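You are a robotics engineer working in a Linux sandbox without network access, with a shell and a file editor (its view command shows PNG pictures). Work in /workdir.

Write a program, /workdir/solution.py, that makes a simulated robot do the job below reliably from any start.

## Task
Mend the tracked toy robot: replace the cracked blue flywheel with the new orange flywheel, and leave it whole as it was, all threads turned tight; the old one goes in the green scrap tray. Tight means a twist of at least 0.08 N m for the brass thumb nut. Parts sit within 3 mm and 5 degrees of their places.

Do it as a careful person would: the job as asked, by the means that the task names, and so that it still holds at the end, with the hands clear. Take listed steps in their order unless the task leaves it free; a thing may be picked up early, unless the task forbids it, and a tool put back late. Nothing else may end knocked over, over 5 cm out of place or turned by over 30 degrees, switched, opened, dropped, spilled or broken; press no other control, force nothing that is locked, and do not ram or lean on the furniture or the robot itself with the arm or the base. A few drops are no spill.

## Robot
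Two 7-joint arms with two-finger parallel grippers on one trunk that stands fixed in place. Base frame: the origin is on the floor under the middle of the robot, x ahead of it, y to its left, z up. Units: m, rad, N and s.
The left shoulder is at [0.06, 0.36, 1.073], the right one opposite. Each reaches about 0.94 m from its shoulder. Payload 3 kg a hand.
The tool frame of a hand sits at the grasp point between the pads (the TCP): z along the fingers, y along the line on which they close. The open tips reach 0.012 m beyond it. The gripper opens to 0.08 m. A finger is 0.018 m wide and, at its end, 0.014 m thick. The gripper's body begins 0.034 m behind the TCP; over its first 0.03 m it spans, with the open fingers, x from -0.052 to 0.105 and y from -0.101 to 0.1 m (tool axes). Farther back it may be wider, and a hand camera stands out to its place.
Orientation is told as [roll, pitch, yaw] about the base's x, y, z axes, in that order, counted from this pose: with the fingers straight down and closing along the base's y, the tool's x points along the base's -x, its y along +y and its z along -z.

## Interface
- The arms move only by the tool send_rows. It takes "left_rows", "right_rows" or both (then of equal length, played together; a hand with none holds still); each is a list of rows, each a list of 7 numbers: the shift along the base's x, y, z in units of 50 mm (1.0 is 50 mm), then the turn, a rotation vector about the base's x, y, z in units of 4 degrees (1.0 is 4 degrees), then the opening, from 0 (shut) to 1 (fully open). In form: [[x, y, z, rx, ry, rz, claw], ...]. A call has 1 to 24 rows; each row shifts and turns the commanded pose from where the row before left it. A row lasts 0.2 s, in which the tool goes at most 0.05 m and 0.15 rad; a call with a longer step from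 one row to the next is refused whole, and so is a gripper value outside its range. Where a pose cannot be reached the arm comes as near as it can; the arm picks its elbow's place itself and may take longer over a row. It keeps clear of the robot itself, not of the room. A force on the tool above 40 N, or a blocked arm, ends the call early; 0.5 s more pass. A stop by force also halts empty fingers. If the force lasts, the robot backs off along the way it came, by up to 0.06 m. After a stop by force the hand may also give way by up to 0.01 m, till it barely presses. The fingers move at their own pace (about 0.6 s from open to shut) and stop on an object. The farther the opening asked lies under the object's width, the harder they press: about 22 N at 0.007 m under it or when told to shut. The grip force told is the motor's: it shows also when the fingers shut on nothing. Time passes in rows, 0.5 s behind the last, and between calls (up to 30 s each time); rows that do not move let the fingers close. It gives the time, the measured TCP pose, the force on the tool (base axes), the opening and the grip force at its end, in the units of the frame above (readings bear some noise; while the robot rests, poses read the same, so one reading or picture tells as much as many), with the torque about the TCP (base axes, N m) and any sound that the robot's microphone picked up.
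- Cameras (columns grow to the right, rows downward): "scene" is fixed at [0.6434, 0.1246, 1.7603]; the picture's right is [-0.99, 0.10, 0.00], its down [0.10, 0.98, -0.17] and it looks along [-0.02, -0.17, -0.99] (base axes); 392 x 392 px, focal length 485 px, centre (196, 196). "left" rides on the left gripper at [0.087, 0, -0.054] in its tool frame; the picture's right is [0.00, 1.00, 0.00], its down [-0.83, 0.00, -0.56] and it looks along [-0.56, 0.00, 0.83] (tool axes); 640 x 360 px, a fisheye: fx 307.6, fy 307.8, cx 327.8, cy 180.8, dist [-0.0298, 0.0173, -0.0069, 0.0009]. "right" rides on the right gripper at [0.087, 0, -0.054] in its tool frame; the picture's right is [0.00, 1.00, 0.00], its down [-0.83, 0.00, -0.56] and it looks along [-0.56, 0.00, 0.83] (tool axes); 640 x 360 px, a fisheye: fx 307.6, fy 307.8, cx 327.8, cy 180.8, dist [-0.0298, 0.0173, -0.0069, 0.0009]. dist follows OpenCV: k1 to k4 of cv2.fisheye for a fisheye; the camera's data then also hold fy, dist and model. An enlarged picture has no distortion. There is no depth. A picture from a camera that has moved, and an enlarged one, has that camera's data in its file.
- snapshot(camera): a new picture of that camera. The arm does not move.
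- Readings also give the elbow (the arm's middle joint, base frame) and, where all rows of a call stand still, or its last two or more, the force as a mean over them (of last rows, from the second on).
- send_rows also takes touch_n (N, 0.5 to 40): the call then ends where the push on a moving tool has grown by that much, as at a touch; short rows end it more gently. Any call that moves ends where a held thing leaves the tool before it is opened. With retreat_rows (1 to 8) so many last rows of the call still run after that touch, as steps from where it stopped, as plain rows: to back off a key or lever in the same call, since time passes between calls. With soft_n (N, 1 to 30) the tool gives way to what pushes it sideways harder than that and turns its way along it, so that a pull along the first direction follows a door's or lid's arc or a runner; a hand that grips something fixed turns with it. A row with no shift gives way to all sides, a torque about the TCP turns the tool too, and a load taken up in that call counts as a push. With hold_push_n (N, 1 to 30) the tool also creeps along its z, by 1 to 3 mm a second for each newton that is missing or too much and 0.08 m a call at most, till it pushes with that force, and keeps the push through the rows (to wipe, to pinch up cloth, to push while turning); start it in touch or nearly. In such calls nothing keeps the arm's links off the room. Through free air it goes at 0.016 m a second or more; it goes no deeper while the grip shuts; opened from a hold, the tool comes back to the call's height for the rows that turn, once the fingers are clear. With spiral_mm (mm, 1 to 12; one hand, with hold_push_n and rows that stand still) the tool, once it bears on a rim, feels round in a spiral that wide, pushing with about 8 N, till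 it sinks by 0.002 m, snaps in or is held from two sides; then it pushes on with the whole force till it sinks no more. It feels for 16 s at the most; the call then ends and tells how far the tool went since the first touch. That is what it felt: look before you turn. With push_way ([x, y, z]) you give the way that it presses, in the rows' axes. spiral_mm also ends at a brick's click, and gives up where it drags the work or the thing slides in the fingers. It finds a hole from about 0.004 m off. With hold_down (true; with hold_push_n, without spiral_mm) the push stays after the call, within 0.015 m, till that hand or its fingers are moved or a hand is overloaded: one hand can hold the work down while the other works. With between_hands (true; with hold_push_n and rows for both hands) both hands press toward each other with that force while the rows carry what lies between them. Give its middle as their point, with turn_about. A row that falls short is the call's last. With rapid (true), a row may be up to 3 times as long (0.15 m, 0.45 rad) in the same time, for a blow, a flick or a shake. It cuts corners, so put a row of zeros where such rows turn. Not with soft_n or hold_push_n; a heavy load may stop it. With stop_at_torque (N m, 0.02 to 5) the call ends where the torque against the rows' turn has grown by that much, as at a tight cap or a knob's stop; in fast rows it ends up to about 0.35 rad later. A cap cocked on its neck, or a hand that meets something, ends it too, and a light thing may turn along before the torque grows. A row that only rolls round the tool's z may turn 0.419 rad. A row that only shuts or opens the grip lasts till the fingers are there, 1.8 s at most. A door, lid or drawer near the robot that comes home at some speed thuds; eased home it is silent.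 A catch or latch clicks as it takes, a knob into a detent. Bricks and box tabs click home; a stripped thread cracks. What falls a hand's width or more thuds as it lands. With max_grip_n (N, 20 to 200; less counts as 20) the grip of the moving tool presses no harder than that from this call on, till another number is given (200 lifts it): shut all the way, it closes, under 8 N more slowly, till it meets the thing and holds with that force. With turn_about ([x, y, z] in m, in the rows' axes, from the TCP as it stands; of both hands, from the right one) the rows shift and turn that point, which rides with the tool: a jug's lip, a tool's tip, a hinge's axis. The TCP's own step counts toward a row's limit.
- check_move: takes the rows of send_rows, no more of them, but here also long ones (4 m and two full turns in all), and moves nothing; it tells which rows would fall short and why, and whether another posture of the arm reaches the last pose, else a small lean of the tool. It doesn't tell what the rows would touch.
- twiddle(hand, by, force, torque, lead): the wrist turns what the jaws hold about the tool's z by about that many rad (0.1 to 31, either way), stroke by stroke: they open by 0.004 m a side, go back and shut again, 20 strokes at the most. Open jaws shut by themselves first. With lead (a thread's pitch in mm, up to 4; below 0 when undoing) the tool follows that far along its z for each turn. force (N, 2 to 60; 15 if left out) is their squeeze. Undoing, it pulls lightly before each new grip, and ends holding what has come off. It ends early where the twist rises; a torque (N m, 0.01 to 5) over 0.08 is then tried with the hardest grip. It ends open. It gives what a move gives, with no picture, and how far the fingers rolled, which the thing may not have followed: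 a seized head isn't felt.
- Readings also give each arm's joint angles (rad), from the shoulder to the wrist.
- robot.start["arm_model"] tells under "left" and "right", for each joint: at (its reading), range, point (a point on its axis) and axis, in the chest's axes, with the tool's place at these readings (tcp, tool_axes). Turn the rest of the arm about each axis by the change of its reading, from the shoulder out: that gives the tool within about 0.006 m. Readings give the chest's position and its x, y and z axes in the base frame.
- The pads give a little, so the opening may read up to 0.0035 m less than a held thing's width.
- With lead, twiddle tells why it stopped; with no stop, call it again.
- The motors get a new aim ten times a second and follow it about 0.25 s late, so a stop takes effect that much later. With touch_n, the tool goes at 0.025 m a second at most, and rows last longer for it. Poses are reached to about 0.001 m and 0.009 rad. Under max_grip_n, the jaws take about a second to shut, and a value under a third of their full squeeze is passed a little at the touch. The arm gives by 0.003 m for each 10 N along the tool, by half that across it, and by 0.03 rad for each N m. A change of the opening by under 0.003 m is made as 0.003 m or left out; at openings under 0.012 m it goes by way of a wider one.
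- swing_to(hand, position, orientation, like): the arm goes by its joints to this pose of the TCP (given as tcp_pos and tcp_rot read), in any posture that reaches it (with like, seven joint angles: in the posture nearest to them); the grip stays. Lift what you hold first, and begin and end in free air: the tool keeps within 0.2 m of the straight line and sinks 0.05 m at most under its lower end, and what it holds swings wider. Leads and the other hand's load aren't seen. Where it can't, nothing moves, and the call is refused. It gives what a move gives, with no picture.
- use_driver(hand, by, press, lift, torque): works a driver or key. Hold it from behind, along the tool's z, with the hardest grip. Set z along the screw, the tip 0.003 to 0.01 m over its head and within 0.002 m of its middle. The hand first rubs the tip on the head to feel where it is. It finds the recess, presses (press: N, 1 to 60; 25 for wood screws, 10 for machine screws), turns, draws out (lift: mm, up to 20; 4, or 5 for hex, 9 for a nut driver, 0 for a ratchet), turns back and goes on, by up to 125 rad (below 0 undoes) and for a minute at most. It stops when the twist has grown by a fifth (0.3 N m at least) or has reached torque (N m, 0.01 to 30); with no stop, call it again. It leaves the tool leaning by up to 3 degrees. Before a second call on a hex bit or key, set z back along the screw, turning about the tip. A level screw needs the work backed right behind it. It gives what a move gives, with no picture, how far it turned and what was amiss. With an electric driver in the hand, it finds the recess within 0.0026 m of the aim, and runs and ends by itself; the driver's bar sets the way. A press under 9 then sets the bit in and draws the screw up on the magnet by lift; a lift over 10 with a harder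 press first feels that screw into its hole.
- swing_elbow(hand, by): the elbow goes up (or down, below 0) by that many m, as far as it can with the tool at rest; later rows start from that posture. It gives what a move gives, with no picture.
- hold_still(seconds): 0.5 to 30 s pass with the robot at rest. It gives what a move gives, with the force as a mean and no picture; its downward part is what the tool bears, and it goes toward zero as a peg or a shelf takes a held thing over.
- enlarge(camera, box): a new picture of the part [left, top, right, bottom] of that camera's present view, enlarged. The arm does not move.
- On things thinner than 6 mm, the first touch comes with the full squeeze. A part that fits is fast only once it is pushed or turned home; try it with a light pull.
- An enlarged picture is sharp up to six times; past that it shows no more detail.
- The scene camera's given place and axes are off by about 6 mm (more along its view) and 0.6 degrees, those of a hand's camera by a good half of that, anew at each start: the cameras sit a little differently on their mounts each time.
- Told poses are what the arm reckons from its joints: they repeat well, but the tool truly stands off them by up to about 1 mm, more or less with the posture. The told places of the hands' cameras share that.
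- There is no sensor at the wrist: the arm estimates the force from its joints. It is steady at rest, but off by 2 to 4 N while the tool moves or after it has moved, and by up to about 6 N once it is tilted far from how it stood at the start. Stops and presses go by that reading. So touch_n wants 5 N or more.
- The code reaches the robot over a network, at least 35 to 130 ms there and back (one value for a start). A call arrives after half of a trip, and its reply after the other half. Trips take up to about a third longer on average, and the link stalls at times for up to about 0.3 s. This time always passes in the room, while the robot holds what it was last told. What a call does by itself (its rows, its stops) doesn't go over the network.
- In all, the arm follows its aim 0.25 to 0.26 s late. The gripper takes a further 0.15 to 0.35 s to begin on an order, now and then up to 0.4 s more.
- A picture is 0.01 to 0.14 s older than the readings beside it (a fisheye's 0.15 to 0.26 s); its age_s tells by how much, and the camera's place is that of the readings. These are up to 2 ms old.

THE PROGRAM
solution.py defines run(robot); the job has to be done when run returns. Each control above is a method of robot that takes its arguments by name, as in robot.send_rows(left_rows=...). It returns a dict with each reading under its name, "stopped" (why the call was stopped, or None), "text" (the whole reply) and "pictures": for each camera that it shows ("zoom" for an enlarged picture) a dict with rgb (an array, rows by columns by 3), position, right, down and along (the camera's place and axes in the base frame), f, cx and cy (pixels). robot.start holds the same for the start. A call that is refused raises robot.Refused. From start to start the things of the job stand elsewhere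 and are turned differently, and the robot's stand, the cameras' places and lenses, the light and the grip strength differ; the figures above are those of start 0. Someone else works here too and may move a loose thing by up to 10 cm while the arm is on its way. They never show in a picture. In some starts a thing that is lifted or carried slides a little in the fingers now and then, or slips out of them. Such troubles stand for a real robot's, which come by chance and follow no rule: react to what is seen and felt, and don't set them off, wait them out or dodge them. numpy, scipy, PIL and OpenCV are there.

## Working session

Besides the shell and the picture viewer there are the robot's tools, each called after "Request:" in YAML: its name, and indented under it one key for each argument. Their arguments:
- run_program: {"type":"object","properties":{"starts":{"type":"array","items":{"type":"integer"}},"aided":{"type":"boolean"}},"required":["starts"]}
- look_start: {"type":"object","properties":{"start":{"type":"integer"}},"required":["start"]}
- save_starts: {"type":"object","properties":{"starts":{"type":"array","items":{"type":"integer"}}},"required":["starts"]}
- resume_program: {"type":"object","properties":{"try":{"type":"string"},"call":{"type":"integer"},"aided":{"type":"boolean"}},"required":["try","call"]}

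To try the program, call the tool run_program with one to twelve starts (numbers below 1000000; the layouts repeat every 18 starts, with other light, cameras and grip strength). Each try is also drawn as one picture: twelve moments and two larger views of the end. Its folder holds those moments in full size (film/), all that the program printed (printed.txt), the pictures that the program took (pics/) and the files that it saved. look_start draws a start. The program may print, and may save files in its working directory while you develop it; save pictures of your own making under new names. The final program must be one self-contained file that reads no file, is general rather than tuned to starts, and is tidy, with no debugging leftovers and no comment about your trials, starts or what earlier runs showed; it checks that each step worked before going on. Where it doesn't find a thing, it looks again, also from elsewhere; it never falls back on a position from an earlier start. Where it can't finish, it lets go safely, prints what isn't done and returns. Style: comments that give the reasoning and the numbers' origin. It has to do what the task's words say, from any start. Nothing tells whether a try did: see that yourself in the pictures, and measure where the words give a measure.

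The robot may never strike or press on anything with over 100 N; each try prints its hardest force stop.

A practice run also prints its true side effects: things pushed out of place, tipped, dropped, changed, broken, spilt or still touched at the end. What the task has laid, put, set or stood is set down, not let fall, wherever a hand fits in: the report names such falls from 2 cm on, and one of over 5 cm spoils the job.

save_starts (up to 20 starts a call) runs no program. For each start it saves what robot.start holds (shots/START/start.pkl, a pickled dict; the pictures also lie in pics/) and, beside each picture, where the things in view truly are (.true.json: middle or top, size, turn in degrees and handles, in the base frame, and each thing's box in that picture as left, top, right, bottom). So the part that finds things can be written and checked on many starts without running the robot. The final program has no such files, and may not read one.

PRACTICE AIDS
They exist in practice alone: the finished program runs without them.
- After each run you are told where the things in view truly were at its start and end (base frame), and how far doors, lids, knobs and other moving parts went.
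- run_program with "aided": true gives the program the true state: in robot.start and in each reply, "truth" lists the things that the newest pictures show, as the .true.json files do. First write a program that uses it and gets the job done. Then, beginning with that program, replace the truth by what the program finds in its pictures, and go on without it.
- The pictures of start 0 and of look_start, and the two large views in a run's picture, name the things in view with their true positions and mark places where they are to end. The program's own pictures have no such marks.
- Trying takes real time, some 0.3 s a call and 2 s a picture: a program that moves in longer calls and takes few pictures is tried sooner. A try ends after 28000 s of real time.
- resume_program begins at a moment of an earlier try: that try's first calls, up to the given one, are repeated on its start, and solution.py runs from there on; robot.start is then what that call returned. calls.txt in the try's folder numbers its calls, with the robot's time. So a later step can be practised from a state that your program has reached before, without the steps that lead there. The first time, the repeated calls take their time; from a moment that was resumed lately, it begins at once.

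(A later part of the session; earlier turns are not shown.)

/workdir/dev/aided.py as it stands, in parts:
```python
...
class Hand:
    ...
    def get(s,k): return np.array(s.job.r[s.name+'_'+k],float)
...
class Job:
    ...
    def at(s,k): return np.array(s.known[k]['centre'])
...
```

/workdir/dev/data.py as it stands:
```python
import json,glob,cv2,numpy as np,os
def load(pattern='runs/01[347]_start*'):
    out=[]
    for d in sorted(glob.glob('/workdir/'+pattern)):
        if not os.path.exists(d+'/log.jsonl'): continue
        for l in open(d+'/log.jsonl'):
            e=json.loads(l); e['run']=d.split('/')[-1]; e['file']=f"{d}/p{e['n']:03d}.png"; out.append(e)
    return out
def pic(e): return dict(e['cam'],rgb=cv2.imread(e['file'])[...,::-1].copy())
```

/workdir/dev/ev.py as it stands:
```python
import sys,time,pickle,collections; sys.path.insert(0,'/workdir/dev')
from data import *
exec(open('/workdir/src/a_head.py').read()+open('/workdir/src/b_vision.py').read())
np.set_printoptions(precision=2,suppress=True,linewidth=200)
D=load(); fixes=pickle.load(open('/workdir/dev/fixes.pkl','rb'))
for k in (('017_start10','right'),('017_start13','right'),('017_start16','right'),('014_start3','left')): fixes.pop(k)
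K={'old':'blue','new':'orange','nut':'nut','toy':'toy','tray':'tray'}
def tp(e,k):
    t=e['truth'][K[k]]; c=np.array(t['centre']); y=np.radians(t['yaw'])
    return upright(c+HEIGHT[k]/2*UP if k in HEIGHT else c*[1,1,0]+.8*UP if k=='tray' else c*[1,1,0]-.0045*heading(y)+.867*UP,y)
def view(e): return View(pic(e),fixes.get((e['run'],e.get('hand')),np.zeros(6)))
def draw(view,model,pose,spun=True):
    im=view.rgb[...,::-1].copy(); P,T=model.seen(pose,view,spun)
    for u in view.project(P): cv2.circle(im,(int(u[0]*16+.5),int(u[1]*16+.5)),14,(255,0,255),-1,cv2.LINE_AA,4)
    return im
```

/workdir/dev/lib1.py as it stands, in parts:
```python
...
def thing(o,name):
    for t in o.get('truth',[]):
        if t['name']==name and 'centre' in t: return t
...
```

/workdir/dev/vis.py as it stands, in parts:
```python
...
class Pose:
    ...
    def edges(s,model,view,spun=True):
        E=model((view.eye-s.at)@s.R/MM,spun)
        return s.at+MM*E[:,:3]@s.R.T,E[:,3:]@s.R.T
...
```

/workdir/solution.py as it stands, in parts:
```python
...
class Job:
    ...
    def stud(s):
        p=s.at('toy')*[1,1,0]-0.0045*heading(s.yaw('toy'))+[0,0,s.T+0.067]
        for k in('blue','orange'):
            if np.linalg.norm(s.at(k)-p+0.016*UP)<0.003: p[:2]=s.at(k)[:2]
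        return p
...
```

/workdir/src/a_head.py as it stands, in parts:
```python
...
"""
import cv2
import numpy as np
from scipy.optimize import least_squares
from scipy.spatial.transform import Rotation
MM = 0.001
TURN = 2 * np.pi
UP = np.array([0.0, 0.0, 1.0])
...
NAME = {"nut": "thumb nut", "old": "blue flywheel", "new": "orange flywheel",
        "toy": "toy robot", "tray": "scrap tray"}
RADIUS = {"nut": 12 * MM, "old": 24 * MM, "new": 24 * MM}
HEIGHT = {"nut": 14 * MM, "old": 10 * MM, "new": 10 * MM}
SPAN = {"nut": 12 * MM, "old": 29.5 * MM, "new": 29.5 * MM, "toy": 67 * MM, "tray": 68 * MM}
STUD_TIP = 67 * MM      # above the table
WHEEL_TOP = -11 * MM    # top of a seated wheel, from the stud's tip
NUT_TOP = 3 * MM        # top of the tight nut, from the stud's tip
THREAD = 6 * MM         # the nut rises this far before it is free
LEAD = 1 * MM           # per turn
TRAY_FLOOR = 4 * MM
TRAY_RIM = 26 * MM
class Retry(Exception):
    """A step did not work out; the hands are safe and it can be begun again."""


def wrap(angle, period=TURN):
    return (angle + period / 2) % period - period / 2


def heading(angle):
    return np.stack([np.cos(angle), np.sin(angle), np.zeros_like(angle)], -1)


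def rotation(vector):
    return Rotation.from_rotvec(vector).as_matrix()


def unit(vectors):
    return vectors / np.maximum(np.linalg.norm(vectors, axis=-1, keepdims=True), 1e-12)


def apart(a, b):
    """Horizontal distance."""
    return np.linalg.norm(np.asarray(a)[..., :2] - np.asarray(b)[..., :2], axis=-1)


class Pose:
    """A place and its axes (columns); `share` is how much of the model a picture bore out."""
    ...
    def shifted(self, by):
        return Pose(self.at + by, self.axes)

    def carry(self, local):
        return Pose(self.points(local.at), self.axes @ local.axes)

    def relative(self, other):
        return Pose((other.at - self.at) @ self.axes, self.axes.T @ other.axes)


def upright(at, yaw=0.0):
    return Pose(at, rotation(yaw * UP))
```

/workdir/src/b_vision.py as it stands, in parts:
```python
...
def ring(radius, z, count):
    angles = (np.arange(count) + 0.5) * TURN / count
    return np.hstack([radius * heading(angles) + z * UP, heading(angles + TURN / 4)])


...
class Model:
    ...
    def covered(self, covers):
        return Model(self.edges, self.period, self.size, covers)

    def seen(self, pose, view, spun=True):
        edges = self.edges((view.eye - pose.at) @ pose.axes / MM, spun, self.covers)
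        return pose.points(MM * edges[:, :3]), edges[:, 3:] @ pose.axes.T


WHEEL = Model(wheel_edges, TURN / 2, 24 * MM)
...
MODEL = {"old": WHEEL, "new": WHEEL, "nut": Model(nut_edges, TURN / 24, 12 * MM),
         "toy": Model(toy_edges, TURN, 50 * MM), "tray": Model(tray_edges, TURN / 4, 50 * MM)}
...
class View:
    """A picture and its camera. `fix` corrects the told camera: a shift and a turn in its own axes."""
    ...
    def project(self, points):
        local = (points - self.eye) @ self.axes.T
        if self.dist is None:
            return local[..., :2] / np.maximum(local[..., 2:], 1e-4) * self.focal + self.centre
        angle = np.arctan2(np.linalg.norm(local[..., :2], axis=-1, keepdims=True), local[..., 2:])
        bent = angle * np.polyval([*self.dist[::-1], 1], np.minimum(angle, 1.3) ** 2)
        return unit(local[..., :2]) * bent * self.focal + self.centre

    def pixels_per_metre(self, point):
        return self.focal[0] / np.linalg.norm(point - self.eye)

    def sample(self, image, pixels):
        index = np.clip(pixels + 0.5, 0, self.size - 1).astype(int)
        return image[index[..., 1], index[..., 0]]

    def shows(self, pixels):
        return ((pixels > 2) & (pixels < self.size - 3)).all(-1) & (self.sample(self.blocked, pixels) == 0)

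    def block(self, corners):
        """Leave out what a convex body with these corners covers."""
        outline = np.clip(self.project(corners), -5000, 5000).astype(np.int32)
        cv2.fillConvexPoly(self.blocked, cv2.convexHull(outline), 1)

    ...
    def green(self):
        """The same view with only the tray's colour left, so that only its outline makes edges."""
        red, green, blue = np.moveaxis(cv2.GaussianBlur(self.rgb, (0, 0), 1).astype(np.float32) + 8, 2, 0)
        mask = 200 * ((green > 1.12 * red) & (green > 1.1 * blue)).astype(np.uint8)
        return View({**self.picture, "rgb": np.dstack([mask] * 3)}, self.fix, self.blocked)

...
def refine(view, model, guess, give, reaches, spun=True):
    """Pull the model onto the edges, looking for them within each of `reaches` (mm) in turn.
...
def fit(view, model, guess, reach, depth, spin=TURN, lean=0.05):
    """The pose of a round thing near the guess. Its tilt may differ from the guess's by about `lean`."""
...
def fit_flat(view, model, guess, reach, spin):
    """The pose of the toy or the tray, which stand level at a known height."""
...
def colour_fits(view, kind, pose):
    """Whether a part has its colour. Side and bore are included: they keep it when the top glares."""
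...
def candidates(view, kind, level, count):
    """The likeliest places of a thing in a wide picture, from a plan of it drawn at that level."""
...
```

View /workdir/dev/t.png

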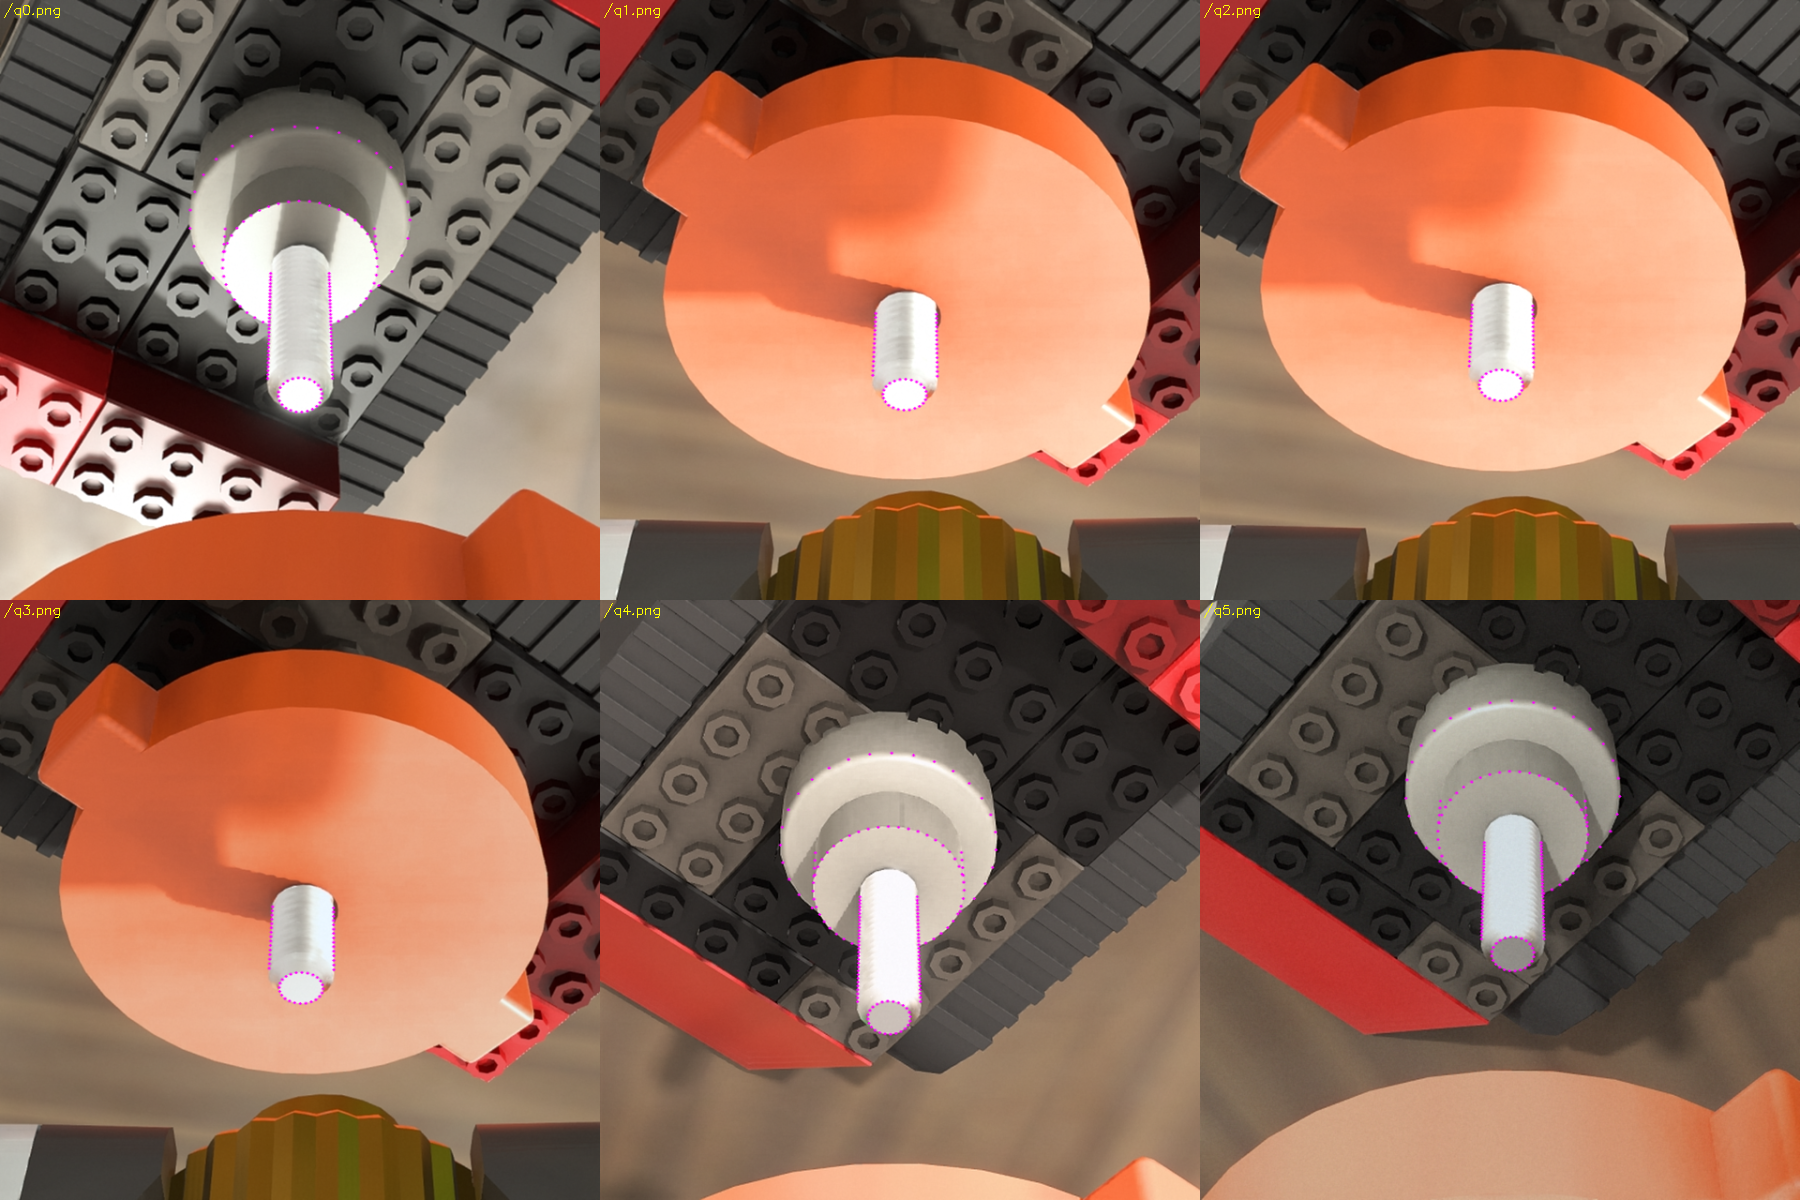

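```bash
cd /workdir/dev; cat > e6.py <<'E'
from ev import *
s=pickle.load(open('/workdir/shots/0/start.pkl','rb')); print([k for k in s if k not in('pictures',)]); print({k:v for k,v in s['pictures']['left'].items() if k!='rgb'})
a=[e for e in D if e['tag'] in('wide_screw','hover_screw')][:2]
for e in a: print({k:v for k,v in e['cam'].items()})
R=collections.defaultdict(list); rng=np.random.default_rng(0); seen=collections.Counter()
for e in D:
    if (e['run'],e.get('hand')) not in fixes: continue
    tag=e['tag']
    if tag in('hover_screw','done_screw','stroke'):
        seen[e['run'],tag]+=1; n=seen[e['run'],tag]
        if tag=='stroke' and n not in(1,4,8): continue
        v=view(e); t=tp(e,'nut'); g=upright(t.at+rng.uniform(-1,1,3)*[.003,.003,.002])
        nut=fit(v,MODEL['nut'],g,.006,.006)
        up=(nut.at[2]-.856)/MM
        w=fit(v,WHEEL.covered([(0,12.3,up-9.5,up+.3),(0,7,up-14,up-9)]),upright([*nut.at[:2],.856]),.003,.006)
        rel=(nut.at-w.at)/MM; sight=unit(nut.at-v.eye); k=-(rel[:2]@sight[:2])/(sight[:2]@sight[:2])
        R[tag,n].append([rel[2],rel[2]+k*sight[2],np.hypot(*rel[:2]),nut.share,w.share])
for k in sorted(R):
    a=np.array(R[k],float); print(k,len(a),'med',np.median(a,0),'sd',a.std(0),'min',a.min(0),'max',a.max(0))
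# negatives: fit a model where the thing is not
N=collections.defaultdict(list)
for e in D[::2]:
    if (e['run'],e.get('hand')) not in fixes: continue
    v=None
    for tag,ks,at in(('after_nut',('new',),'nut'),('hover_orange',('nut','old'),'new'),('stud_orange',('nut','new'),'toy'),('stud_nut',('nut',),'toy'),('mounted_orange',('nut','old'),'toy'),('after_blue',('nut','new'),'old')):
        if e['tag']==tag:
            v=view(e)
            for k in ks:
                p=fit(v,MODEL[k],upright(tp(e,at).at),.012,.012); N[tag,k].append((round(float(p.share),2),int(colour_fits(v,k,p))))
for k in N: print(k,N[k])
E
python3 e6.py
```

```text
['stopped', 'text', 'time_s', 'left_tcp_pos', 'left_tcp_rot', 'left_force', 'left_moment', 'left_finger_gap', 'left_grasp_force', 'left_joint angles', 'left_elbow', 'right_tcp_pos', 'right_tcp_rot', 'right_force', 'right_moment', 'right_finger_gap', 'right_grasp_force', 'right_joint angles', 'right_elbow', 'chest position', 'chest axes', 'arm_model']
{'position': array([0.49, 0.19, 1.13]), 'right': array([ 0.,  1., -0.]), 'down': array([ 0.83, -0.  ,  0.56]), 'along': array([ 0.56, -0.  , -0.83]), 'f': 307.6, 'cx': 327.8, 'cy': 180.8, 'fy': 307.8, 'dist': array([-0.03,  0.02, -0.01,  0.  ]), 'model': 'fisheye', 'age_s': 0.199}
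{'position': [0.7902, -0.05, 0.9654], 'right': [0.938, 0.3466, 0.003], 'down': [0.2849, -0.7763, 0.5623], 'along': [0.1972, -0.5267, -0.8269], 'f': 307.6, 'cx': 327.8, 'cy': 180.8, 'fy': 307.8, 'dist': [-0.0298, 0.0173, -0.0069, 0.0009], 'model': 'fisheye', 'age_s': 0.191}
{'position': [0.79, -0.05, 0.9655], 'right': [0.9376, 0.3476, 0.0031], 'down': [0.2857, -0.776, 0.5623], 'along': [0.1979, -0.5264, -0.8269], 'f': 911.9, 'cx': 319.2, 'cy': 246.3, 'age_s': 0.189}
('done_screw', 1) 15 med [20.24 20.24  0.46  0.87  0.87] sd [0.21 0.39 0.17 0.03 0.05] min [19.6  19.73  0.05  0.81  0.76] max [20.48 20.89  0.72  0.9   0.94]
('done_screw', 2) 12 med [14.44 14.12  0.51  0.87  0.84] sd [0.18 0.18 0.24 0.03 0.02] min [14.1  13.76  0.04  0.81  0.8 ] max [14.58 14.4   0.84  0.91  0.88]
('hover_screw', 1) 15 med [14.42 14.25  0.15  0.89  0.84] sd [0.11 0.03 0.05 0.03 0.04] min [14.1  14.19  0.09  0.8   0.75] max [14.57 14.3   0.25  0.92  0.88]
('hover_screw', 2) 12 med [20.44 20.07  0.58  0.92  0.93] sd [0.12 0.26 0.19 0.02 0.03] min [20.12 19.69  0.17  0.86  0.84] max [20.59 20.35  0.82  0.93  0.97]
('stroke', 1) 15 med [14.43 14.26  0.26  0.84  0.71] sd [0.07 0.04 0.06 0.02 0.05] min [14.29 14.18  0.16  0.78  0.6 ] max [14.54 14.33  0.36  0.87  0.79]
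('stroke', 4) 12 med [20.4  20.11  0.63  0.9   0.85] sd [0.05 0.16 0.19 0.03 0.04] min [20.32 19.94  0.17  0.79  0.76] max [20.5  20.34  0.79  0.93  0.9 ]
('stroke', 8) 6 med [14.53 14.22  0.77  0.89  0.74] sd [0.16 0.16 0.19 0.01 0.03] min [14.42 14.07  0.36  0.88  0.71] max [14.91 14.46  0.94  0.91  0.79]
('after_nut', 'new') [(0.2, 1), (0.26, 1), (0.2, 1), (0.2, 1), (0.31, 1), (0.24, 1), (0.26, 1), (0.3, 1), (0.2, 1), (0.26, 1), (0.22, 1)]
('hover_orange', 'nut') [(0.16, 1), (0.21, 1), (0.14, 1), (0.15, 1), (0.19, 1), (0.33, 1), (0.23, 1), (0.16, 1), (0.18, 1), (0.21, 1), (0.16, 1), (0.2, 1), (0.23, 1), (0.18, 1), (0.17, 1)]
('hover_orange', 'old') [(0.85, 0), (0.83, 0), (0.86, 0), (0.9, 0), (0.88, 0), (0.86, 0), (0.89, 0), (0.9, 0), (0.87, 0), (0.87, 0), (0.89, 0), (0.86, 0), (0.87, 0), (0.88, 0), (0.89, 0)]
('stud_orange', 'nut') [(0.29, 0)]
('stud_orange', 'new') [(0.39, 0)]
('stud_nut', 'nut') [(0.15, 1)]
('after_blue', 'nut') [(0.18, 0), (0.2, 0), (0.2, 0), (0.18, 0), (0.19, 0), (0.17, 0), (0.17, 0), (0.21, 0), (0.17, 0), (0.21, 0), (0.2, 0), (0.13, 0), (0.18, 0)]
('after_blue', 'new') [(0.8, 0), (0.81, 0), (0.82, 0), (0.83, 0), (0.84, 0), (0.81, 0), (0.8, 0), (0.83, 0), (0.84, 0), (0.84, 0), (0.86, 0), (0.84, 0), (0.83, 0)]
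('mounted_orange', 'nut') [(0.16, 1), (0.17, 1), (0.2, 1), (0.16, 1), (0.21, 1), (0.24, 1), (0.18, 1), (0.21, 1), (0.18, 1), (0.22, 1), (0.19, 1), (0.19, 1), (0.21, 1)]
('mounted_orange', 'old') [(0.76, 0), (0.76, 0), (0.79, 0), (0.76, 0), (0.86, 0), (0.75, 0), (0.79, 0), (0.8, 0), (0.76, 0), (0.85, 0), (0.72, 0), (0.77, 0), (0.82, 0)]
```

```bash
cd /workdir; cat > src/c_hand.py <<'E'


# ---------------------------------------------------------------------------------------------
# Cameras and hands

FINGERS_DOWN = np.diag([-1.0, 1.0, -1.0])   # the tool's axes at zero roll, pitch and yaw
TIP = 12 * MM           # the fingertips, beyond the TCP
PAD = 9 * MM            # half a finger's width
TOUCH = 8               # N; twice the error of the force reading while the arm moves


def tool_axes(angles):
    return Rotation.from_euler("xyz", angles).as_matrix() @ FINGERS_DOWN


def box(xs, ys, zs):
    return np.array([(x, y, z) for x in xs for y in ys for z in zs], float)


def finger(side, gap):
    """Points round one finger in the tool frame: the pad, and the shank that widens toward the palm."""
    section = ((0, TIP), (7 * MM, TIP), (14 * MM, TIP), (14 * MM, -5 * MM), (0, -10 * MM), (24 * MM, -22 * MM))
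    return np.array([(x, side * (gap / 2 + y), z) for x in (-PAD, 0, PAD) for y, z in section])


# The underside of the gripper's body: the rail that the fingers run on, and the camera's bracket across it.
PALM = np.vstack([box(np.linspace(-0.03, 0.03, 7), np.linspace(-0.101, 0.101, 21), [-0.034]),
                  box(np.linspace(-0.052, 0.105, 17), np.linspace(-0.025, 0.025, 6), [-0.034])])


class Camera:
    """Takes pictures, and keeps the correction of the place that the camera is told to have."""

    def __init__(self, robot, name):
        self.robot, self.name, self.reply = robot, name, robot.start
        self.first = robot.start["pictures"][name]
        self.fix = np.zeros(6)

    def told(self):
        return self.first

    def view(self, picture):
        return View(picture, self.fix)

    def wide(self):
        self.reply = self.robot.snapshot(camera=self.name)
        return self.view(self.reply["pictures"][self.name])

    def close(self, point, half):
        """An enlarged picture of what lies within `half` of the point, or None if that is out of view."""
        now = View(self.told(), self.fix)
        middle = now.project(point)
        if not now.shows(middle):
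            return None
        # More than a sixfold enlargement shows no more detail.
        half = np.clip(half * now.pixels_per_metre(point), now.size[0] / 12, now.size[1] / 2 - 1)
        middle = np.clip(middle, half, now.size - half)
        corners = [int(value) for value in (*(middle - half), *(middle + half))]
        self.reply = self.robot.enlarge(camera=self.name, box=corners)
        return self.view(self.reply["pictures"]["zoom"])


class Hand(Camera):
    """An arm with its camera. `aim` is the commanded x, y, z, roll, pitch, yaw and opening."""

    def __init__(self, robot, name):
        super().__init__(robot, name)
        self.side = 1 if name == "left" else -1
        chest = Pose(robot.start["chest position"], np.array(robot.start["chest axes"]).T)
        self.shoulder = chest.points([0.06, 0.36 * self.side, 0])
        self.home = chest.points([0.40, 0.42 * self.side, 0.03])    # clear of the table and the other arm
        camera_axes = np.array([self.first["right"], self.first["down"], self.first["along"]]).T
        self.mount = self.pose.relative(Pose(self.first["position"], camera_axes))
        self.aim = np.array([*self.read("tcp_pos"), *self.read("tcp_rot"), self.read("finger_gap")])
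        self.calibrated = False
        self.load = None    # the kind of part in the fingers
        self.held = None    # its pose in the tool frame
        self.width = None   # its width between the pads

    def read(self, what):
        return np.array(self.reply[f"{self.name}_{what}"], float)

    @property
    def pose(self):
        return Pose(self.read("tcp_pos"), tool_axes(self.read("tcp_rot")))

    def told(self):
        camera = self.pose.carry(self.mount)
        return {**self.first, "position": camera.at, **dict(zip(("right", "down", "along"), camera.axes.T))}

    def view(self, picture):
        view = super().view(picture)
        for side in (1, -1):
            view.block(self.pose.points(finger(side, self.read("finger_gap"))))
        return view

    def outline(self, gap):
        return np.vstack([finger(1, gap), finger(-1, gap), PALM])

    def yaw_range(self, point):
        """What the last joint's range leaves of the yaw, with 0.2 rad in hand at both ends."""
        bearing = np.arctan2(*(point - self.shoulder)[1::-1])
        return np.sort(bearing + self.side * np.array([-3.45, 1.75]))

    def spare_reach(self, at, axes):
        """From the arm model: the wrist lies 0.207 m behind the TCP and 0.088 m aside, toward the
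        shoulder, and can be 0.719 m from the shoulder at the most."""
        along = axes[..., 2]
        wrist = at - 0.207 * along - self.shoulder
        ahead = (wrist * along).sum(-1)
        return 0.719 - np.hypot(ahead, np.linalg.norm(wrist - ahead[..., None] * along, axis=-1) - 0.088)

    def within_reach(self, at, angles):
        """The place, drawn toward the shoulder if the arm is too short for it."""
        while self.spare_reach(at, tool_axes(angles)) < 5 * MM and apart(at, self.shoulder) > 0.3:
            at = at + 2 * MM * unit((self.shoulder - at) * [1, 1, 0])
        return at

    def follow(self, waypoints, step=40 * MM, **stops):
        """Go through these aims in rows of at most `step`. False if the move ended early."""
        aims = [self.aim]
        for goal in np.array(waypoints, float):
            change = goal - aims[-1]
            # A row may turn 0.15 rad, or 0.419 rad if it only rolls round the tool's z.
            only_rolls = not change[:5].any() and not goal[3:5].any()
            count = max(np.linalg.norm(change[:3]) / step, abs(change[3:6]).sum() / (0.4 if only_rolls else 0.14))
            leg = np.linspace(aims[-1], goal, max(1, int(np.ceil(count))) + 1)[1:]
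            leg[:, 6] = goal[6]
            aims += list(leg)
        for first in range(0, len(aims) - 1, 24):
            part = np.array(aims[first:first + 25])
            turns = Rotation.from_euler("xyz", part[:, 3:6])
            rows = np.hstack([np.diff(part[:, :3], axis=0) / 0.05,
                              (turns[1:] * turns[:-1].inv()).as_rotvec(degrees=True) / 4,
                              np.clip(part[1:, 6:] / 0.08, 0, 1)])
            self.reply = self.robot.send_rows(**{f"{self.name}_rows": rows.tolist()}, **stops)
            self.aim = part[-1]
            if self.reply["stopped"] or np.linalg.norm(self.pose.at - self.aim[:3]) > 15 * MM:
                angles = self.read("tcp_rot")
                nearest = part[np.linalg.norm(part[:, :3] - self.pose.at, axis=1).argmin(), 5]
                angles[2] = nearest + wrap(angles[2] - nearest)
                self.aim = np.array([*self.pose.at, *angles, self.aim[6]])
                return False
        return True

    def changed(self, at=None, angles=None, gap=None):
        aim = self.aim.copy()
        for index, value in ((slice(0, 3), at), (slice(3, 6), angles), (6, gap)):
            if value is not None:
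                aim[index] = value
        return aim

    def move(self, at=None, angles=None, gap=None, **options):
        return self.follow([self.changed(at, angles, gap)], **options)

    def rise(self, by, **options):
        return self.move(self.aim[:3] + by * UP, **options)

    def settle(self, at, angles):
        """Go there and take out the error of up to 1 mm with which a pose is reached."""
        self.follow([self.changed(at, angles)] * 2, step=10 * MM)
        for _ in range(4):
            error = at - self.pose.at
            if np.linalg.norm(error[:2]) < 0.3 * MM or np.linalg.norm(error) > 5 * MM:
                break
            self.follow([self.changed(self.aim[:3] + error)] * 2)

    def grips(self, width):
        """The pads give, so the opening may read 3.5 mm under the width."""
        return -5 * MM < self.read("finger_gap") - width < 2.5 * MM


def grip_on(depth, pitch=0.0):
    """The pose, in the tool frame, of a level part whose top is `depth` above the pads' lowest corner.
    The more the hand leans, the nearer to that corner the part is taken, so that enough pad is on it."""
    axes = tool_axes([0, pitch, 0]).T
    aside = -0.01 * pitch
    below_top = depth - (PAD - abs(aside)) * abs(np.sin(pitch))
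    return Pose([aside, 0, TIP] + below_top * axes[:, 2], axes)


def levelling(held, top, yaw):
    """The hand's places and angles at which a part held like this is level, with its top at `top`."""
    x, y, z = FINGERS_DOWN @ held.axes[:, 2]
    angles = np.stack(np.broadcast_arrays(np.arctan2(y, z), -np.arcsin(x), yaw), -1)
    return top - tool_axes(angles) @ held.at, angles
E
cat > src/d_map.py <<'E'


# ---------------------------------------------------------------------------------------------
# What is in the way

def solids(kind, pose):
    """The corners of convex bodies that enclose a thing."""
    def drum(radius, low, high):
        return np.vstack([ring(radius, z, 16)[:, :3] for z in (low, high)])

    if kind == "toy":
        bodies = [box((-54, 63), (-35, 35), (-67, -27)), drum(12, -30, -21), drum(3, -21, 0)]
    elif kind == "tray":
        bodies = [box((-50, 50), (46, 50), (0, 26)) @ rotation(k * TURN / 4 * UP) for k in range(4)]
    elif kind == "nut":
        bodies = [drum(12, -14, 0)]
    else:
        bodies = [drum(24, -10, 0), box((-29, 29), (-5, 5), (-10, 0))]
    return [pose.points(MM * body) for body in bodies]


class Clutter:
    """The space over the table that no picture has shown to be empty: other people's things, and
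    what lies hidden behind them. A line of sight that ends on bare table is empty all the way."""

    CELL, LAYER, SIDE = 4 * MM, 8 * MM, 0.8

    def __init__(self, middle):
        self.corner = middle[:2] - self.SIDE / 2
        across = np.arange(self.CELL / 2, self.SIDE, self.CELL)
        grid = np.meshgrid(across + self.corner[0], across + self.corner[1], np.arange(1, 25) * self.LAYER)
        self.cells = np.stack(grid, -1).reshape(-1, 3)      # z is counted from the table

    def carve(self, view, where, table):
        # The table's colour is taken from all round the toy. Shadow and glare change its
        # brightness and wash it out a little; the floor beyond its edge is much the same colour.
        tints = cv2.GaussianBlur(view.tints(), (0, 0), 1)
        pixels = view.project(np.vstack([ring(radius, 0, 60)[:, :3] for radius in (0.08, 0.1, 0.12)])
                              + [*where["toy"].at[:2], table])
        pixels = pixels[view.shows(pixels)]
        if len(pixels) < 30:
            return
        redness, warmth, light = np.moveaxis(tints - np.median(view.sample(tints, pixels), axis=0), 2, 0)
        bare = (abs(redness) < 0.17) & (warmth > -0.17) & (warmth < 0.22) & (light > -1) & (light < 0.5)
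        # The things of the job are accounted for by their own shapes, wherever they are by then.
        known = View(view.picture, view.fix)
        for kind, pose in where.items():
            corners = np.vstack(solids(kind, pose))
            known.block(corners + 7 * MM * unit(corners - corners.mean(0)))
        bare = cv2.erode(((bare | (known.blocked > 0)) & (view.rgb.max(2) > 0)).astype(np.uint8), np.ones((3, 3)))
        bare[cv2.dilate(view.blocked, np.ones((25, 25))) > 0] = 0
        pixels = view.project(self.cells + table * UP)
        self.cells = self.cells[~(view.shows(pixels) & (view.sample(bare, pixels) > 0))]


class Terrain:
    """The height of everything on the table, cell by cell."""

    CELL = 2 * MM
    MARGINS = np.array([3, 6, 10, 16, 24]) * MM

    def __init__(self, clutter, where, table):
        self.corner, self.table, self.grown = clutter.corner, table, {}
        coarse = np.zeros((round(clutter.SIDE / clutter.CELL),) * 2, np.float32)
        column, row = ((clutter.cells[:, :2] - self.corner) / clutter.CELL).astype(int).T
        np.maximum.at(coarse, (row, column), clutter.cells[:, 2] + clutter.LAYER / 2)
        self.heights = np.kron(coarse, np.ones((round(clutter.CELL / self.CELL),) * 2, np.float32))
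        for kind, pose in where.items():
            for corners in solids(kind, pose):
                body = np.zeros_like(self.heights)
                outline = cv2.convexHull(((corners[:, :2] - self.corner) / self.CELL).astype(np.int32))
                cv2.fillConvexPoly(body, outline, float(corners[:, 2].max() - table))
                self.heights = np.maximum(self.heights, body)

    def top(self, points, margin):
        """The height that clears everything within `margin` of each point. Heights are known better
        than outlines, so 0.6 of the margin is kept above things, and none above the bare table."""
        if margin not in self.grown:
            size = 2 * int(np.ceil(margin / self.CELL)) + 1
            grown = cv2.dilate(self.heights, cv2.getStructuringElement(cv2.MORPH_ELLIPSE, (size, size)))
            self.grown[margin] = self.table + grown + 0.6 * margin * (grown > 0)
        index = np.clip((points[..., :2] - self.corner) / self.CELL, 0, len(self.heights) - 1).astype(int)
        return self.grown[margin][index[..., 1], index[..., 0]]

    def shortfall(self, outline, at, axes, margin):
        """For each pose, how far the outline has to rise to be clear."""
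        points = at[..., None, :] + outline @ np.swapaxes(axes, -1, -2)
        return (self.top(points, margin) - points[..., 2]).max(-1)

    def room(self, outline, at, axes):
        """For each pose, how many of the margins it keeps; 0 if it may collide."""
        return sum(self.shortfall(outline, at, axes, margin) <= 0 for margin in self.MARGINS)


def rate(hand, held, top, yaws, gap, terrain):
    """How good each yaw of the hand is for taking or leaving a part there; -inf where it is unfit."""
    at, angles = levelling(held, top, yaws)
    axes = tool_axes(angles)
    low, high = hand.yaw_range(top)
    spare = np.minimum(hand.spare_reach(at, axes), hand.spare_reach(at + 0.06 * UP, axes))
    usable = (spare > 4 * MM) & (yaws >= low) & (yaws <= high)
    room = np.zeros(len(yaws))
    room[usable] = terrain.room(hand.outline(gap), at[usable], axes[usable])
    score = np.log(np.maximum(room, 1)) + 10 * np.minimum(spare, 0.04) - 0.02 * abs(yaws - (low + high) / 2)
    return np.where(room > 0, score, -np.inf)
E
```

```text
(no output)
```

```bash
cd /workdir; cat > src/e_job.py <<'E'


# ---------------------------------------------------------------------------------------------
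# Finding and following the things

WHEELS = ("old", "new")
FOUND = 0.5         # a right fit is borne out along 0.6 or more of its edges, a wrong one along under 0.4
HOVER = 45 * MM     # from this far above its grip the hand's camera has a part in plain view
ON_AXIS = 5 * MM    # only a part with the stud in its bore can rest this near to the stud's axis


def correct_camera(sightings, level):
    """The camera's correction and the part's place that make all sightings of a level part agree,
    and the worst misfit in units of the expected error. `level` is the part's height, if known."""
    def misfits(unknown):
        shift, turn, place = unknown[:3], rotation(unknown[3:6]), unknown[6:]
        rows = []
        for view, pose in sightings:
            told = View(view.picture, np.zeros(6))
            point, axis = view.axes @ (pose.at - view.eye), view.axes @ pose.axes[:, 2]
            far = np.linalg.norm(point)
            rows += [(told.eye + (shift + turn @ point) @ told.axes - place) / (0.005 * far),
                     (turn @ axis @ told.axes)[:2] / (0.03 * far)]
        # A hand's camera sits about 4 mm and 0.006 rad off its told place.
        rows += [shift / (4 * MM), unknown[3:6] / 0.006, [0 if level is None else (place[2] - level) / (0.2 * MM)]]
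        return np.concatenate(rows)

    result = least_squares(misfits, np.r_[np.zeros(6), sightings[-1][1].at], x_scale=MM)
    return result.x[:6], result.x[6:], abs(result.fun[:-7]).max()


class Bench:
    """Knows where the things are, and moves the hands among them."""

    def __init__(self, robot):
        self.robot = robot
        self.scene = Camera(robot, "scene")
        self.hands = [Hand(robot, "left"), Hand(robot, "right")]
        self.table = 0.8        # a table's usual height: only the middle of the first search
        self.where = {}         # the pose of each thing that is not in a hand
        self.clutter = None
        self.worker = None      # the hand that reaches the stud best
        self.area = None        # the corners of the part of the table on which the things stood

    def seat(self, kind):
        return self.where["toy"].at + (NUT_TOP if kind == "nut" else WHEEL_TOP) * UP

    def on_stud(self, kind):
        """A nut counts as on once the stud is in its bore, whether or not the thread has taken."""
        if kind not in self.where or "toy" not in self.where:
            return False
        off = self.where[kind].at - self.seat(kind)
        return np.linalg.norm(off[:2]) < ON_AXIS and -5 * MM < off[2] < 2.5 * MM + THREAD * (kind == "nut")

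    def stack(self):
        return [kind for kind in RADIUS if self.on_stud(kind)]

    def on_table(self, kind):
        return kind in self.where and self.where[kind].at[2] < self.table + HEIGHT[kind] + 8 * MM \
            and not self.in_tray(kind)

    def in_tray(self, kind):
        if kind not in self.where:
            return False
        inside = self.where["tray"].relative(self.where[kind]).at
        return abs(inside[:2]).max() < 42 * MM and inside[2] < TRAY_RIM

    def carrier(self):
        return next((hand for hand in self.hands if hand.load), None)

    def terrain(self, *omit):
        things = tuple((kind, pose) for kind, pose in self.where.items() if kind not in omit)
        return terrain_of(self.clutter, len(self.clutter.cells), things, self.table)

    def clear_heights(self, hand, aims):
        """For each aim, the lowest height at which the hand and its load pass 16 mm from everything."""
        if self.clutter is None:
            return aims[:, 2]
        outline = hand.outline(aims[-1, 6])
        if hand.load:
            outline = np.vstack([outline, *solids(hand.load, hand.held), hand.held.points(-HEIGHT[hand.load] * UP)])
        return aims[:, 2] + self.terrain().shortfall(outline, aims[:, :3], tool_axes(aims[:, 3:6]), 16 * MM)

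    def travel(self, hand, at, angles, gap=None, or_higher=False):
        """Go to a pose in a straight line, rising only as far as the things on the way demand, so
        that a load is never higher than it has to be."""
        for other in self.hands:
            if other is not hand:
                self.park(other)
        goal, step = hand.changed(at, angles, gap), (15 if hand.load else 40) * MM
        legs = int(max(np.linalg.norm(goal[:3] - hand.aim[:3]) / step, abs(goal - hand.aim)[3:6].sum() / 0.135)) + 1
        line = np.linspace(hand.changed(gap=gap), goal, 5 * legs + 1)
        needed = maximum_filter1d(self.clear_heights(hand, line), 11)[::5]
        path = line[::5]
        path[:, 2] = np.maximum(path[:, 2], needed)
        # No dipping between two high stretches.
        path[:, 2] = np.minimum(np.maximum.accumulate(path[:, 2]), np.maximum.accumulate(path[::-1, 2])[::-1])
        if or_higher:
            goal[2] = max(goal[2], self.clear_heights(hand, goal[None])[0])
        path = np.vstack([path, goal, goal])
        for aim in path:
            aim[:3] = hand.within_reach(aim[:3], aim[3:6])
        if not hand.follow(path, step):
            raise Retry(f"the {hand.name} hand was stopped on its way")
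        # After an early stop the robot's aim and the one kept here can differ by a little.
        hand.aim[:3] += 0.4 * (hand.pose.at - hand.aim[:3])

    def park(self, hand):
        if not hand.load and not hand.parked:
            hand.parked = True
            if not hand.follow([hand.changed([*hand.aim[:2], max(hand.aim[2], self.table + 0.2)]),
                                hand.changed(hand.home, [0, 0, 0])]):
                raise Retry(f"the {hand.name} hand was stopped on its way back")
            hand.parked = True

    def model(self, kind):
        """The thing's model, less the edges that are hidden by what sits on the stud."""
        if kind == "toy":
            return MODEL[kind].covered([(0, 25, -21, -11), (24, 6, -21, -11), (-24, 6, -21, -11), (0, 12.5, -11, 9)])
        if kind in WHEELS and self.on_stud(kind):
            return WHEEL.covered([(0, 7, 0, 6), (0, 12.3, 5, 20)] if self.on_stud("nut") else [(0, 3, 0, 11)])
        return MODEL[kind]

    def measure(self, view, kind, guess, reach, depth, lean=0.05):
        """The thing's pose in this picture, or None if it is not near the guess."""
        if view is None:
            return None
        if kind in RADIUS:
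            pose = fit(view, self.model(kind), guess, reach, depth, lean=lean)
            return pose if pose.share > FOUND and colour_fits(view, kind, pose) else None
        pose = fit_flat(view.green() if kind == "tray" else view, self.model(kind), guess, reach, 0.4)
        return pose if pose.share > FOUND else None

    def see(self, camera, kind, guess, reach=12 * MM, depth=12 * MM):
        view = camera.close(guess.at, SPAN[kind] + reach + 4 * MM)
        if view and camera is self.carrier():
            view.block(np.vstack(solids(camera.load, camera.pose.carry(camera.held))))
        return self.measure(view, kind, guess, reach, depth)

    def search(self, camera, wide, kind):
        """Look closely at the likeliest places in a wide picture."""
        if kind in RADIUS:
            # A part may lie on the table or on the toy; at first the table's height is open, too.
            level, lift, depth = 35 * MM, 0, (0.06 if self.clutter else 0.12)
        else:
            level, lift, depth = 27 * MM, (STUD_TIP if kind == "toy" else 0) - 27 * MM, 0
        for guess in candidates(wide, kind, self.table + level, 4):
            pose = self.see(camera, kind, guess.shifted(lift * UP), depth=depth)
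            if pose:
                return pose
        return None

    def lookouts(self, kind):
        """Bring the hands' cameras to one view after another: from two sides over the place where
        the thing was last, then over the table in front of each arm."""
        hands = [self.carrier()] if self.carrier() else self.hands
        places = [(hand, np.array([0.62, 0.15 * hand.side, 0])) for hand in hands]
        if kind in self.where:
            last = self.where[kind].at
            places.insert(0, (min(hands, key=lambda hand: (not hand.calibrated, apart(hand.shoulder, last))), last))
        for hand, place in places:
            for yaw in np.linspace(*hand.yaw_range(place), 7)[1::2]:
                at = np.array([*place[:2], self.table + 0.24]) - 0.05 * heading(yaw)
                self.travel(hand, at, [0, 0, yaw], or_higher=True)
                yield hand

    def find(self, kind, wide):
        """Search for a thing: where it should be, then in the scene picture, then with the hands."""
        guesses = [self.where[kind]] if kind in self.where else []
        if kind in RADIUS and "toy" in self.where:
            guesses.append(upright(self.seat(kind)))
        poses = chain((self.see(self.scene, kind, guess) for guess in guesses[:1]),
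                      (self.search(self.scene, wide, kind) for _ in range(1)),
                      (self.see(self.scene, kind, guess) for guess in guesses[1:]),
                      (self.search(hand, hand.wide(), kind) for hand in self.lookouts(kind)))
        pose = next(filter(None, poses), None)
        for hand in self.hands:
            self.park(hand)
        if pose is None:
            raise Lost(f"the {NAME[kind]} is nowhere to be seen")
        return pose

    def find_all(self):
        for hand in self.hands:
            self.park(hand)
        wide = self.scene.wide()
        for kind in ("toy", "tray", *RADIUS):
            if not any(hand.load == kind for hand in self.hands):
                pose = self.find(kind, wide)
                if kind in RADIUS and apart(pose.at, self.where["toy"].at) < ON_AXIS:
                    # The scene camera tells heights poorly; the next close look will correct this.
                    pose = upright([*pose.at[:2], self.seat(kind)[2]], pose.yaw)
                self.where[kind] = pose
        return wide

    def note(self, kind, pose):
        """Keep a part's new pose. If it is on the stud, the toy and the other parts there have moved with it."""
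        if self.on_stud(kind):
            shift = (pose.at - self.where[kind].at) * [1, 1, 0]
            for other in ("toy", *self.stack()):
                self.where[other] = self.where[other].shifted(shift)
        self.where[kind] = pose

    def inspect(self, hand, kind):
        """Measure a thing from where the hand is now."""
        pose = self.see(hand, kind, self.where[kind])
        if pose is None and kind != "toy" and not self.on_stud(kind):
            pose = self.search(hand, hand.wide(), kind)
        if pose is None:
            raise Lost(f"the {NAME[kind]} is not where it was")
        self.note(kind, pose)
        return pose

    def circle(self, hand, kind, sightings, high, level):
        """Look at a part from four sides and correct the camera by it. From high up, also return
        wide pictures for the map."""
        yaws = np.linspace(*hand.yaw_range(self.where[kind].at) + [0.3, -0.3], 4)
        pictures = []
        for yaw in yaws if high else yaws[::-1]:
            part = self.where[kind]
            at = part.at + (0.22 * UP - 0.08 * heading(yaw) if high else 0.065 * UP)
            self.travel(hand, at, [0, 0, yaw], gap=0.08, or_higher=True)
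            if high:
                pictures.append(hand.wide())
            doubt = 12 * MM if sightings else 25 * MM
            view = hand.close(part.at, SPAN[kind] + doubt)
            pose = self.measure(view, kind, part, doubt, doubt)
            if pose:
                sightings.append((view, pose))
                fix, place, misfit = correct_camera(sightings, level)
                if misfit > 6:
                    raise Lost(f"the {NAME[kind]} moved while it was being measured")
                hand.fix = fix
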